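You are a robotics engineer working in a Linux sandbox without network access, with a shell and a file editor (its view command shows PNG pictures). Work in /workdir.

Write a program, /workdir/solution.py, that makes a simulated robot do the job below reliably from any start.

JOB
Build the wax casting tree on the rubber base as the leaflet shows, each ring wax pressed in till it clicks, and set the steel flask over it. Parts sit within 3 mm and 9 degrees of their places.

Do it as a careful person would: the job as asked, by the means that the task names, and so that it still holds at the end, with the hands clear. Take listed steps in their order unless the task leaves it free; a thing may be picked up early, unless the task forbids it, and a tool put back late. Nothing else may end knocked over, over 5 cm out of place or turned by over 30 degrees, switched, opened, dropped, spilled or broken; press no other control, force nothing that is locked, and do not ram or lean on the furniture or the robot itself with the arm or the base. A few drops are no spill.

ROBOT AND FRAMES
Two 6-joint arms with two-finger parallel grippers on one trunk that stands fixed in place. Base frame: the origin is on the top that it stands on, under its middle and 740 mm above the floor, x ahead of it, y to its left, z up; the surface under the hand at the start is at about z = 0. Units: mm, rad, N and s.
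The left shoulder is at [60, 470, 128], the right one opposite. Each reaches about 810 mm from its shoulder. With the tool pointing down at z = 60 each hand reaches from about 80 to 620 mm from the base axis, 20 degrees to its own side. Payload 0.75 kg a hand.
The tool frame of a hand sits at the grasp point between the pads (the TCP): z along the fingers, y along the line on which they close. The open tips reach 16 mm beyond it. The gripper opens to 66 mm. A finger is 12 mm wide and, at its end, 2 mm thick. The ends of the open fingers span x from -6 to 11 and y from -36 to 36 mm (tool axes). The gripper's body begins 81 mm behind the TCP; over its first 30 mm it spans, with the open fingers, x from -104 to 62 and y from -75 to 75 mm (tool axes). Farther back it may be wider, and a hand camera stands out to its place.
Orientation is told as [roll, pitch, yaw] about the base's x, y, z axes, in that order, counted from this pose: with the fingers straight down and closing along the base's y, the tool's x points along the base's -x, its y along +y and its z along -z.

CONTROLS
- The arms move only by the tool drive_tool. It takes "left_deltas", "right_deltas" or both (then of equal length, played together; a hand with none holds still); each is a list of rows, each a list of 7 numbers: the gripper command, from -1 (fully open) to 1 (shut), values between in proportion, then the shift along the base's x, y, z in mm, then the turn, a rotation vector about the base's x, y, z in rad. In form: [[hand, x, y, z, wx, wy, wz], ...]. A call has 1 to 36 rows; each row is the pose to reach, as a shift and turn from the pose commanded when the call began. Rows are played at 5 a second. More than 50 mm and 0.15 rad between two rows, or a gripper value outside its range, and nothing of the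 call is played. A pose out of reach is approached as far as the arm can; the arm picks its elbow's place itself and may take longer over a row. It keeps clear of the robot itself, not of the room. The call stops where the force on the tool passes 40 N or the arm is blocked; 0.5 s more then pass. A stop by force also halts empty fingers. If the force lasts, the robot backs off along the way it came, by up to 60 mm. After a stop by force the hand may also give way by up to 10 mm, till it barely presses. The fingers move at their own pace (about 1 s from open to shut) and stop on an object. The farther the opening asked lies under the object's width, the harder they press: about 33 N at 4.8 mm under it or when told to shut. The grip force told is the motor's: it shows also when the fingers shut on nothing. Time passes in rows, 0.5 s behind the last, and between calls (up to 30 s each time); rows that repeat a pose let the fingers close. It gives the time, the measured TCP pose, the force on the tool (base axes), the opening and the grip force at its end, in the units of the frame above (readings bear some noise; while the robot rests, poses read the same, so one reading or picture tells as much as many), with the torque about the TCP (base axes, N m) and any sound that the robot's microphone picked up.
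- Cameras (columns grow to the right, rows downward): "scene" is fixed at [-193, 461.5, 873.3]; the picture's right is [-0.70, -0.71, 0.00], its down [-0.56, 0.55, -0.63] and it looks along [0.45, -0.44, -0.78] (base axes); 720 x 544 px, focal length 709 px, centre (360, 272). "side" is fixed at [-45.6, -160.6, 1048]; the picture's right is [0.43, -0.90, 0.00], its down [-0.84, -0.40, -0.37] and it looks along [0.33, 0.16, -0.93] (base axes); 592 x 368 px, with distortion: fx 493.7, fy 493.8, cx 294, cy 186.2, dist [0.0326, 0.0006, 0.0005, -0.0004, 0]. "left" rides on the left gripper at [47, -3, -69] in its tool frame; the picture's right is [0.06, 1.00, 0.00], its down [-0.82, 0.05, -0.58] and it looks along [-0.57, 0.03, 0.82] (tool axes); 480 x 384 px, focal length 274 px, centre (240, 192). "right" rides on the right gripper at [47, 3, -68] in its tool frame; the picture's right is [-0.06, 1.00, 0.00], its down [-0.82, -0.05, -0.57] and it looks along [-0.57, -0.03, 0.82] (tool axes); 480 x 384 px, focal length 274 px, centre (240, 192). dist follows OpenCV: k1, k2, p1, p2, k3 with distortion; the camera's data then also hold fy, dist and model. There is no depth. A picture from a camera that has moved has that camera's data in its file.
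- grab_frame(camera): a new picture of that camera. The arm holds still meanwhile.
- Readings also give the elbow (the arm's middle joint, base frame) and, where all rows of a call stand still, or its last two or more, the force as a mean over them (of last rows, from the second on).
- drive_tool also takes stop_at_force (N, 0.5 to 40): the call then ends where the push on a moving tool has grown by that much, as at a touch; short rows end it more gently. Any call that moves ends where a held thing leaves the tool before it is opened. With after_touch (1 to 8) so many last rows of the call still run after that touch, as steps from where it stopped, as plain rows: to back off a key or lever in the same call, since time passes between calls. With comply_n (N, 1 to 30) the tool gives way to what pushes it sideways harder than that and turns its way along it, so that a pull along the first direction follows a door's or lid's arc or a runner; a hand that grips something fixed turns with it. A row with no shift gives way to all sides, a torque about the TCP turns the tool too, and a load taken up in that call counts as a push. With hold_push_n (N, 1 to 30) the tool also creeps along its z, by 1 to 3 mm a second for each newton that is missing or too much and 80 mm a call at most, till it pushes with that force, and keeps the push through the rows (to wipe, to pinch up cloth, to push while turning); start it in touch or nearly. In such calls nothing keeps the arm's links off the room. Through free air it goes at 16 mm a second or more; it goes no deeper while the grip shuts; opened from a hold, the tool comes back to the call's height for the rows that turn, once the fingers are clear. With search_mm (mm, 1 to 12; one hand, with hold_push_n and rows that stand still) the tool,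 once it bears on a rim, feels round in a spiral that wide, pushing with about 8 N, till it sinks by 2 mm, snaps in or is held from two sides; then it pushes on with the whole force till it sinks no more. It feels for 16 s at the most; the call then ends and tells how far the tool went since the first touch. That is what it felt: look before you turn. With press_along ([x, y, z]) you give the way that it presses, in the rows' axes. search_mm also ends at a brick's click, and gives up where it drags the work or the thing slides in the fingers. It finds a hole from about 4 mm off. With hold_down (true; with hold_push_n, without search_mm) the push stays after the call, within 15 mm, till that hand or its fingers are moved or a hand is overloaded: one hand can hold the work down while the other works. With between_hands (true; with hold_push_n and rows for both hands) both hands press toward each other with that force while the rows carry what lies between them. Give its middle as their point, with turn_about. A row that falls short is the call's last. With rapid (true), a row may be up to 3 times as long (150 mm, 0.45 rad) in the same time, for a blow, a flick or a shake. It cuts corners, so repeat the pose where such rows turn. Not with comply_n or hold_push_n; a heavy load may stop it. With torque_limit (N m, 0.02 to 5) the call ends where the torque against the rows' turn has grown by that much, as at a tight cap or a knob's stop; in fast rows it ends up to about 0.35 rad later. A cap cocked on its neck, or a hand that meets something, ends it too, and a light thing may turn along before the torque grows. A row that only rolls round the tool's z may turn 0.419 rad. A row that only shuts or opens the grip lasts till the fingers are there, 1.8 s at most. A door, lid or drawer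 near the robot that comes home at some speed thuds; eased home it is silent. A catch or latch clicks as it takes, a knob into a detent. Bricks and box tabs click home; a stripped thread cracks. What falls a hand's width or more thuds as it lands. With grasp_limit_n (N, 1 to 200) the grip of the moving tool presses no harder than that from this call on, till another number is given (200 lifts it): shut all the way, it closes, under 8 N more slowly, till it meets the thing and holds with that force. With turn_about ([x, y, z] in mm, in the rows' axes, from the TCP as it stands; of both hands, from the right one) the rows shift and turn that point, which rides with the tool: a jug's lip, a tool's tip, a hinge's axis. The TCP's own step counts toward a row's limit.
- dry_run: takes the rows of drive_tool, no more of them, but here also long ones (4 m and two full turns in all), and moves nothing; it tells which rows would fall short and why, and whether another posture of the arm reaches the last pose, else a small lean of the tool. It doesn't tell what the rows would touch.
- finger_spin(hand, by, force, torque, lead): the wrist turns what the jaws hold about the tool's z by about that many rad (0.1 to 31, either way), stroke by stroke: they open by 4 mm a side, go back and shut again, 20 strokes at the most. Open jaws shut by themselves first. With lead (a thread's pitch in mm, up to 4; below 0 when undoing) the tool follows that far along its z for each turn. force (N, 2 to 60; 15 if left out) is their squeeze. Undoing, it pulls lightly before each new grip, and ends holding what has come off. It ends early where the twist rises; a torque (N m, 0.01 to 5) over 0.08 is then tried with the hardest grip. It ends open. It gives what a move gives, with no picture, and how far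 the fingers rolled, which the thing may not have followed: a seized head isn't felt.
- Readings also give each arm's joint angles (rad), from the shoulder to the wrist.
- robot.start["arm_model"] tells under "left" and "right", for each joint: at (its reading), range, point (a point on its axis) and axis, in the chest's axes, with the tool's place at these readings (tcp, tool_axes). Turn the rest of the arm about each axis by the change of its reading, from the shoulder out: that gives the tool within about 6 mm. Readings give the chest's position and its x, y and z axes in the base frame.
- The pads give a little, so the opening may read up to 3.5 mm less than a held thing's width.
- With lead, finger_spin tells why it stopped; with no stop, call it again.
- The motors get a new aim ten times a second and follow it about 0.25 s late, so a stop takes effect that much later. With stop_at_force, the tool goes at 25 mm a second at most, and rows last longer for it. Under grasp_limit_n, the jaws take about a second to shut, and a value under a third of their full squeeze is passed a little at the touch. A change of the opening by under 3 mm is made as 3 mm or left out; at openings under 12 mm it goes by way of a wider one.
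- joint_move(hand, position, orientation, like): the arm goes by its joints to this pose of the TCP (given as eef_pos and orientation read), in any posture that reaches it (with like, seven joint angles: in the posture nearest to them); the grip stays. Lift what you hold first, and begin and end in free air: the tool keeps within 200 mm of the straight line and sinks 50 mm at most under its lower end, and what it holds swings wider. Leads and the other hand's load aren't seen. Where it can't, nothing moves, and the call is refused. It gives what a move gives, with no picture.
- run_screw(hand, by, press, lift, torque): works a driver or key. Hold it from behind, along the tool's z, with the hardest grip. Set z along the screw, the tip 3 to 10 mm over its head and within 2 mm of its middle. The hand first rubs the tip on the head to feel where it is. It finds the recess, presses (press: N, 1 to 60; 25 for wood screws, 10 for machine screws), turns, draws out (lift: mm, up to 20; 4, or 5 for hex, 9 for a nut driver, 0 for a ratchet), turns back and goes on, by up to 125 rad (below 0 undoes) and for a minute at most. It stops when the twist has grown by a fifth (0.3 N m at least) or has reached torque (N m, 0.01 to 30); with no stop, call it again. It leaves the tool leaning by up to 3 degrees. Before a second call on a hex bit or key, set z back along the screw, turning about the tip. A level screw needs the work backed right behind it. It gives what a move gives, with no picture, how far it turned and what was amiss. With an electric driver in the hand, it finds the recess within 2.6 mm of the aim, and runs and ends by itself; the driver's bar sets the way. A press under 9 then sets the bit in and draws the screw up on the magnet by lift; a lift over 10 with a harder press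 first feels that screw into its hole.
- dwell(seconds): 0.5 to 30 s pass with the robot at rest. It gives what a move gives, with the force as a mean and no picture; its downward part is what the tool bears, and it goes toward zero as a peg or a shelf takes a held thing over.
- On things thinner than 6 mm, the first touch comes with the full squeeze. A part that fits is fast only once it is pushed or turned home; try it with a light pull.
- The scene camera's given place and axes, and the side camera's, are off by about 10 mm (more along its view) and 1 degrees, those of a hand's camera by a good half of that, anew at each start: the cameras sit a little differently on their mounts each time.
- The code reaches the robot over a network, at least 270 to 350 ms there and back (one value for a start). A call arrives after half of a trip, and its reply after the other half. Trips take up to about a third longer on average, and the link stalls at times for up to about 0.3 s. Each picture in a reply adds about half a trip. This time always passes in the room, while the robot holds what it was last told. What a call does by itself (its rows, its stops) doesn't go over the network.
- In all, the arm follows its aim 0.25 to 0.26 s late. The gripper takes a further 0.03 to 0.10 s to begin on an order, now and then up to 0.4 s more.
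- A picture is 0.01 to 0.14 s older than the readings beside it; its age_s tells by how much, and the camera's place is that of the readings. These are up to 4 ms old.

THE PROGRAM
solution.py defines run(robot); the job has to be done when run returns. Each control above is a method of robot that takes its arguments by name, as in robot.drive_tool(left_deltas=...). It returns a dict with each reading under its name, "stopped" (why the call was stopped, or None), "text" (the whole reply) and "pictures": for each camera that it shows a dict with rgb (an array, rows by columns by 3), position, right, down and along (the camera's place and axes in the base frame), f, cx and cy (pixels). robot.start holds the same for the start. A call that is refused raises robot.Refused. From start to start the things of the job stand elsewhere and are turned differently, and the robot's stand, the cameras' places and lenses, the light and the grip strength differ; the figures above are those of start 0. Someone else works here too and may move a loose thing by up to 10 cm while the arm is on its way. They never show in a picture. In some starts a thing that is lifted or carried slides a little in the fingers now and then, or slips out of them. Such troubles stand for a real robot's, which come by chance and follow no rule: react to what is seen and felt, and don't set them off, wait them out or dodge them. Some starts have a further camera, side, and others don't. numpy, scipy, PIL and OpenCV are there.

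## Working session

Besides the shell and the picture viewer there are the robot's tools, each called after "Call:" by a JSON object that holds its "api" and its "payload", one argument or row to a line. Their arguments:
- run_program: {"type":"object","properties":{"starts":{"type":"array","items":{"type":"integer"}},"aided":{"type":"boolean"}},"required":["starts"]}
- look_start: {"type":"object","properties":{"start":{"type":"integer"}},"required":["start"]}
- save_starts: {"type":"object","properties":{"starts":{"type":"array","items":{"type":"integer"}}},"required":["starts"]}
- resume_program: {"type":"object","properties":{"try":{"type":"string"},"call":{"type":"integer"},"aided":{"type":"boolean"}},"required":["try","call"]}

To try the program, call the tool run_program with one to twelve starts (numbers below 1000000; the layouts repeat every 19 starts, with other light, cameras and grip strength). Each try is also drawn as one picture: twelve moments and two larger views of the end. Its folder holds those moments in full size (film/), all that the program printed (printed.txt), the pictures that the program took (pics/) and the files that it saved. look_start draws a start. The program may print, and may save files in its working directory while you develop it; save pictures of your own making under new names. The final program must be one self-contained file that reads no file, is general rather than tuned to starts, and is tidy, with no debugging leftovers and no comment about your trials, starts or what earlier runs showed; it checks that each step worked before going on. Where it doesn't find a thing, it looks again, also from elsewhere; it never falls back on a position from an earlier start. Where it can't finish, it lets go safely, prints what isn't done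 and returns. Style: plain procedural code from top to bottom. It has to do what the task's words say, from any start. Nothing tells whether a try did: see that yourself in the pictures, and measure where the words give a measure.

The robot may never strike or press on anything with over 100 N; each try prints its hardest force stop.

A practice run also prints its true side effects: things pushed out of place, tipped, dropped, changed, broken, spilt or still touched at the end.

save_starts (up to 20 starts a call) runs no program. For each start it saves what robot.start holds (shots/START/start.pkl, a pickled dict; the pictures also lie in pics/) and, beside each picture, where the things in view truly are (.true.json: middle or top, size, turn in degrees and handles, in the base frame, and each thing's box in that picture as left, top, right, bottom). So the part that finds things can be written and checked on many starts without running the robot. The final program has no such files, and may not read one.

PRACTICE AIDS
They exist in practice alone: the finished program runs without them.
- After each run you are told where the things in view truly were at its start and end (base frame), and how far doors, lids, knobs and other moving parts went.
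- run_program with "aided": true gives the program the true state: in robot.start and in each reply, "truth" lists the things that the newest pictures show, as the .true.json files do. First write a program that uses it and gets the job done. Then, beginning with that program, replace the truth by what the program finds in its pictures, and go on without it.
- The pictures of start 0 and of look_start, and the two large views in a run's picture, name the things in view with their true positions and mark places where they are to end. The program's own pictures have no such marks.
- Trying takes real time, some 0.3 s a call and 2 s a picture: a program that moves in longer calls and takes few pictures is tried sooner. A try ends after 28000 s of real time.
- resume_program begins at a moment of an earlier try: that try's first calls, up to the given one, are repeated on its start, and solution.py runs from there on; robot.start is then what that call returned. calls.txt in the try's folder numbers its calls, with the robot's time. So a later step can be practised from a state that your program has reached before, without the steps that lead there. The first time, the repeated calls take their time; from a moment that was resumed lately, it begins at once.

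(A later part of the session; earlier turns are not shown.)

Call:
{"api": "run_program", "payload": {
  "starts": [0],
  "aided": true
}}

```text
start 0: the program ran to its end; ended at 75 s after 34 calls; force stops 2, the hardest at 52 N; side effects: none; picture: runs/008_start0/film.png
truly, at the start (base frame, mm): rubber sprue base middle [222.0, 23.0, 11.0], turned -16.0 degrees; red sprue rod middle [360.0, 120.0, 42.0], turned -90.0 degrees; orange wax runner middle [100.0, 189.0, 6.0], turned 65.0 degrees; red wax spacer middle [405.0, -145.0, 17.0], turned 177.0 degrees; yellow wax runner middle [442.0, 409.0, 6.0], turned -158.0 degrees; steel casting flask middle [372.0, -364.0, 60.0], turned -162.0 degrees; blue ring wax middle [270.0, 310.0, 25.0], turned 0.0 degrees; blue ring wax middle [270.0, 270.0, 25.0], turned 0.0 degrees; blue ring wax middle [270.0, 230.0, 25.0], turned 0.0 degrees; blue ring wax middle [270.0, 190.0, 25.0], turned 0.0 degrees; green ring wax middle [247.0, -87.0, 4.0], turned 140.0 degrees; green ring wax middle [416.0, -50.0, 4.0], turned -109.0 degrees; green ring wax middle [116.0, -90.0, 4.0], turned 36.0 degrees; green ring wax middle [407.0, 3.0, 4.0], turned -64.0 degrees; purple ring wax middle [311.0, -221.0, 5.0], turned -68.0 degrees; casting leaflet middle [586.0, 73.0, 133.0], turned -84.0 degrees
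truly, at the end (base frame, mm): rubber sprue base middle [222.0, 23.0, 11.0], turned -16.0 degrees; red sprue rod middle [360.0, 120.0, 42.0], turned -90.0 degrees; orange wax runner middle [100.0, 189.0, 6.0], turned 65.0 degrees; red wax spacer middle [405.0, -145.0, 17.0], turned 177.0 degrees; yellow wax runner middle [442.0, 409.0, 6.0], turned -158.0 degrees; steel casting flask middle [372.0, -364.0, 60.0], turned -162.0 degrees; blue ring wax middle [270.0, 310.0, 25.0], turned 0.0 degrees; blue ring wax middle [270.0, 270.0, 25.0], turned 0.0 degrees; blue ring wax middle [270.0, 230.0, 25.0], turned 0.0 degrees; blue ring wax middle [270.0, 190.0, 25.0], turned 0.0 degrees; green ring wax middle [247.0, -87.0, 4.0], turned 140.0 degrees; green ring wax middle [416.0, -50.0, 4.0], turned -109.0 degrees; green ring wax middle [116.0, -90.0, 4.0], turned 36.0 degrees; green ring wax middle [407.0, 3.0, 4.0], turned -64.0 degrees; purple ring wax middle [311.0, -221.0, 5.0], turned -68.0 degrees; casting leaflet middle [586.0, 73.0, 133.0], turned -84.0 degrees
[150.  90.  35.] err [-0.8  0.3 76. ] dq [  -2. -112. -120.   -0.  234.   -9.] F [-0.2, -1.6, -5.0] [-0.24, -0.16, -0.02] o 0.0  t 37.6
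l cmd [150.  90.  40.] err [-0.5  0.8 -0.9] dq [-2.  5. -4.  2.  9. -3.] F [0.3, -1.2, 3.5] [0.24, 0.13, 0.03] o 0.0  t 39.0
hold push
l cmd [150.  90.  40.] err [ -0.4   0.6 -22.4] dq [ -2.  43.  22.   2. -59.  -3.] F [0.1, -2.6, 1.3] [-0.01, -0.11, -0.06] o 0.0  t 44.0
time: 44.0
left_eef_pos: [149.6, 90.6, 17.6]
left_orientation: [0.002, 0.006, -1.3]
left_ft_force: [0.1, -2.6, 1.3]
left_mean force: [0.09, -1.69, 5.31]
left_torque: [-0.01, -0.11, -0.06]
left_opening ['stopped', 'text', 'time', "left joints allow a turn about the tool's z of", 'chest position', 'chest axes', 'stops so far', 'truth', 'pictures']
l cmd [150.  90.  40.] err [ -0.4   0.6 -22.4] dq [ -2.  43.  22.   2. -59.  -3.] F [0.7, -2.8, 2.4] [-0.03, -0.08, -0.04] o 0.0  t 45.5
l cmd [150.  90.  40.] err [ -0.5   0.7 -22.4] dq [ -1.  40.  28.   0. -68.  -1.] F [-0.9, 4.7, 17.6] [0.31, 0.01, -0.01] o 0.0  t 50.5
time: 50.5
left_eef_pos: [149.5, 90.7, 17.6]
left_orientation: [0.0, 0.0, -1.3]
left_ft_force: [-0.9, 4.7, 17.6]
left_mean force: [-1.46, 3.79, 17.83]
left_torque: [0.31, 0.01, -0.01]
left_opening: 0.
l cmd [150.  90.  40.] err [ -0.5   0.7 -22.4] dq [ -1.  40.  28.   0. -68.  -1.] F [-1.3, 3.3, 18.2] [0.29, 0.01, -0.06] o 0.0  t 52.0
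l cmd [150.  90.  40.] err [ -0.8   0.7 -22.3] dq [ -2.  31.  42.   0. -89.  14.] F [0.3, -8.5, 13.6] [0.42, 0.07, 0.02] o 0.0  t 69.1
{'stopped': None, 'time': 69.1, "left joints allow a turn about the tool's z of": [2.967, -2.967], 'the left tool went since the first touch': [-0.2, 0.0, 0.1], 'chest position': [-0.0, 0.1, 128.0], 'chest axes': [[1.0, 0.0, 0.0001], [0.0, 1.0, 0.0], [-0.0001, 0.0, 1.0]], 'stops so far': '2, the hardest at 52 N', 'pictures': {}}
l cmd [150.  90.  40.] err [ -0.8   0.7 -22.3] dq [ -2.  31.  42.   0. -89.  14.] F [-1.5, -7.6, 14.0] [0.42, 0.1, 0.1] o 0.0  t 70.6
l cmd [150.  90.  80.] err [  0.8  13.1 -40.7] dq [  9.  52.  80.   1. -93.  13.] F [-0.2, -0.1, -6.4] [-0.2, -0.11, -0.08] o 0.0  t 71.6
l cmd [150.  90.  80.] err [  0.    5.6 -15. ] dq [ 2. 30. 13.  3. -3.  1.] F [0.2, -1.3, -6.7] [-0.21, -0.16, -0.06] o 0.0  t 72.8
l cmd [150.  90.  80.] err [  0.    5.4 -14.5] dq [ 2. 30. 11.  3. -1.  1.] F [1.5, -1.8, -6.9] [-0.32, -0.14, -0.06] o 0.0  t 73.8
l cmd [151.  90.  80.] err [ -1.1   5.1 -13.7] dq [-1. 27. 12.  3. -1. -2.] F [-0.2, 0.8, -6.0] [-0.29, -0.13, -0.05] o 0.0  t 74.9
```

```bash
cd /workdir && cut -c1-900 $(ls -d runs/* | tail -1)/printed.txt | head -42
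```

```text
r cmd [ 330. -300.  250.] err [ 1.7  1.6 -6.7] dq [ 0. 24. -3.  2.  5.  2.] F [8.5, 5.6, 4.7] [-0.11, 0.17, -0.01] o 65.9  t 1.8
l cmd [150.  90. 140.] err [-0.9  0.7 -1.4] dq [-2.  3.  1.  1.  3. -9.] F [-0.2, -0.6, 4.7] [0.26, 0.16, 0.03] o 65.9  t 3.6
l cmd [150.  90.  40.] err [-1.1  1.  -1.3] dq [-3.  3.  1.  2.  3. -7.] F [-0.2, -1.6, 4.5] [0.24, 0.14, 0.08] o 65.9  t 5.0
l cmd [150.  90.  40.] err [-0.6  2.  -3.3] dq [-1.  6.  4.  2.  0. -5.] F [0.3, -1.7, 3.5] [0.32, 0.01, -0.03] o 0.0  t 6.8
l cmd [150.  90.  36.] err [-0.6  1.4 -1.1] dq [-2.  2.  2.  2.  4. -6.] F [0.5, -0.7, 4.9] [0.35, -0.01, -0.01] o 0.0  t 8.3
l cmd [150.  90.  32.] err [-0.4  1.2 -1.6] dq [-1.  3.  1.  2.  3. -5.] F [0.7, -2.4, 4.7] [0.34, 0.01, -0.04] o 0.0  t 9.7
l cmd [150.  90.  28.] err [-0.5  1.  -1.8] dq [-2.  4.  1.  2.  1. -6.] F [-0.5, -1.4, 4.2] [0.34, -0.01, -0.05] o 0.0  t 11.2
l cmd [150.  90.  24.] err [ 0.4  1.  -2.1] dq [ 1.  5. -0.  2.  2. -3.] F [-0.3, -1.9, 4.4] [0.34, 0.04, -0.04] o 0.0  t 12.6
l cmd [150.  90.  20.] err [ 0.5  0.7 -2.1] dq [ 1.  5.  0.  2. -0. -4.] F [0.1, -1.2, 7.1] [0.26, -0.01, -0.02] o 0.0  t 14.1
l cmd [150.  90.  16.] err [0.4 0.7 1.9] dq [ 0. -3. -4.  2. 11. -4.] F [-0.5, 2.0, 19.2] [0.45, 0.07, -0.02] o 0.0  t 15.5
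l cmd [150.  90.  12.] err [0.4 0.7 5.9] dq [  1. -12.  -5.  -0.  19.  -1.] F [-1.8, 5.9, 27.1] [0.47, 0.1, -0.06] o 0.0  t 16.9
l cmd [150.  90.   6.] err [ 0.3  0.7 11.9] dq [  1. -25.  -8.   0.  34.  -2.] F [-2.5, 10.3, 38.7] [0.74, 0.14, -0.03] o 0.0  t 18.6
l cmd [150.  90.   0.] err [-0.8  0.4 17.8] dq [ -2. -40. -10.   0.  46.  -5.] F [0.6, -1.3, 0.6] [0.06, 0.07, 0.02] o 0.0 stopped in row 2 (left hand): the force on the tool passed its limit at 49 N (the readings are from after the stop); the commanded pose is now the measured one t 19.7
l cmd [150.  90. -10.] err [-0.9  0.5 27.8] dq [ -2. -64. -12.   0.  67.  -5.] F [-1.1, 7.3, 23.8] [0.66, 0.24, 0.05] o 0.0  t 21.5
l cmd [150.  90. -20.] err [-0.8  0.6 37.9] dq [ -2. -89. -14.   1.  89.  -5.] F [0.0, -2.6, 0.5] [0.14, 0.12, 0.03] o 0.0 stopped in row 4 (left hand): the force on the tool passed its limit at 52 N (the readings are from after the stop); the commanded pose is now the measured one t 23.1
l cmd [150.  90.   0.] err [-1.6  4.1 29.9] dq [ -3. -68. -14.   2.  87.  -7.] F [0.0, -0.4, -6.6] [-0.36, -0.01, 0.02] o 0.0  t 25.3
l cmd [150.  90.  20.] err [-1.6  3.8 28.8] dq [ -3. -61. -21.   2.  86.  -7.] F [0.2, -1.4, -7.3] [-0.3, 0.02, 0.07] o 0.0  t 27.6
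l cmd [150.  90.  30.] err [-1.   2.3 30.2] dq [ -2. -57. -31.   2.  91.  -8.] F [0.5, -2.5, -6.2] [-0.25, -0.02, 0.03] o 0.0  t 29.5
l cmd [150.  90.  40.] err [-0.9  1.7 29.2] dq [ -3. -51. -35.   4.  90. -10.] F [-0.7, -2.0, -5.5] [-0.26, -0.02, 0.02] o 0.0  t 31.3
l cmd [150.  90.  50.] err [-0.9  2.4 29.6] dq [ -3. -50. -38.   4.  93. -10.] F [1.1, -0.5, -7.4] [-0.35, -0.04, -0.03] o 0.0  t 33.2
stop_at_force
l cmd [150.  90.  -5.] err [-0.3 -0.4 84.6] dq [  -2. -156.  -93.    3.  239.   -8.] F [-0.1, -1.8, -0.7] [-0.18, 0.05, 0.06] o 0.0 stopped in row 5 (left hand): the force on the tool changed by as much as was asked; the commanded pose now lies on the row's line, as far along as the tool got t 35.0
time: 35.0
left_eef_pos: [149.7, 89.6, 79.6]
left_orientation: [0.002, -0.011, -1.295]
left_ft_force: [-0.1, -1.8, -0.7]
left_torque: [-0.18, 0.05, 0.06]
left_opening: 0.0
left_finger_force: 0.0
left_joint angles: [1.34, 0.202, 0.0, 1.819, -0.003, 1.112, 0.047]
left_elbow: [87.2, 354.0, 409.9]
right
l cmd [150.  90.  -5.] err [-0.8 -0.7 84.6] dq [  -3. -157.  -93.    1.  238.   -8.] F [1.0, -5.5, 1.2] [0.35, -0.06, 0.0] o 0.0  t 36.5
l cmd [150.  90.  35.] err [-0.8  0.3 76. ] dq [  -2. -112. -120.   -0.  234.   -9.] F [-0.2, -1.6, -5.0] [-0.24, -0.16, -0.02] o 0.0  t 37.6
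l cmd [150.  90.  40.] err [-0.5  0.8 -0.9] dq [-2.  5. -4.  2.  9. -3.] F [0.3, -1.2, 3.5] [0.24, 0.13, 0.03] o 0.0  t 39.0
hold push
l cmd [150.  90.  40.] err [ -0.4   0.6 -22.4] dq [ -2.  43.  22.   2. -59.  -3.] F [0.1, -2.6, 1.3] [-0.01, -0.11, -0.06] o 0.0  t 44.0
time: 44.0
left_eef_pos: [149.6, 90.6, 17.6]
left_orientation: [0.002, 0.006, -1.3]
left_ft_force: [0.1, -2.6, 1.3]
left_mean force: [0.09, -1.69, 5.31]
```

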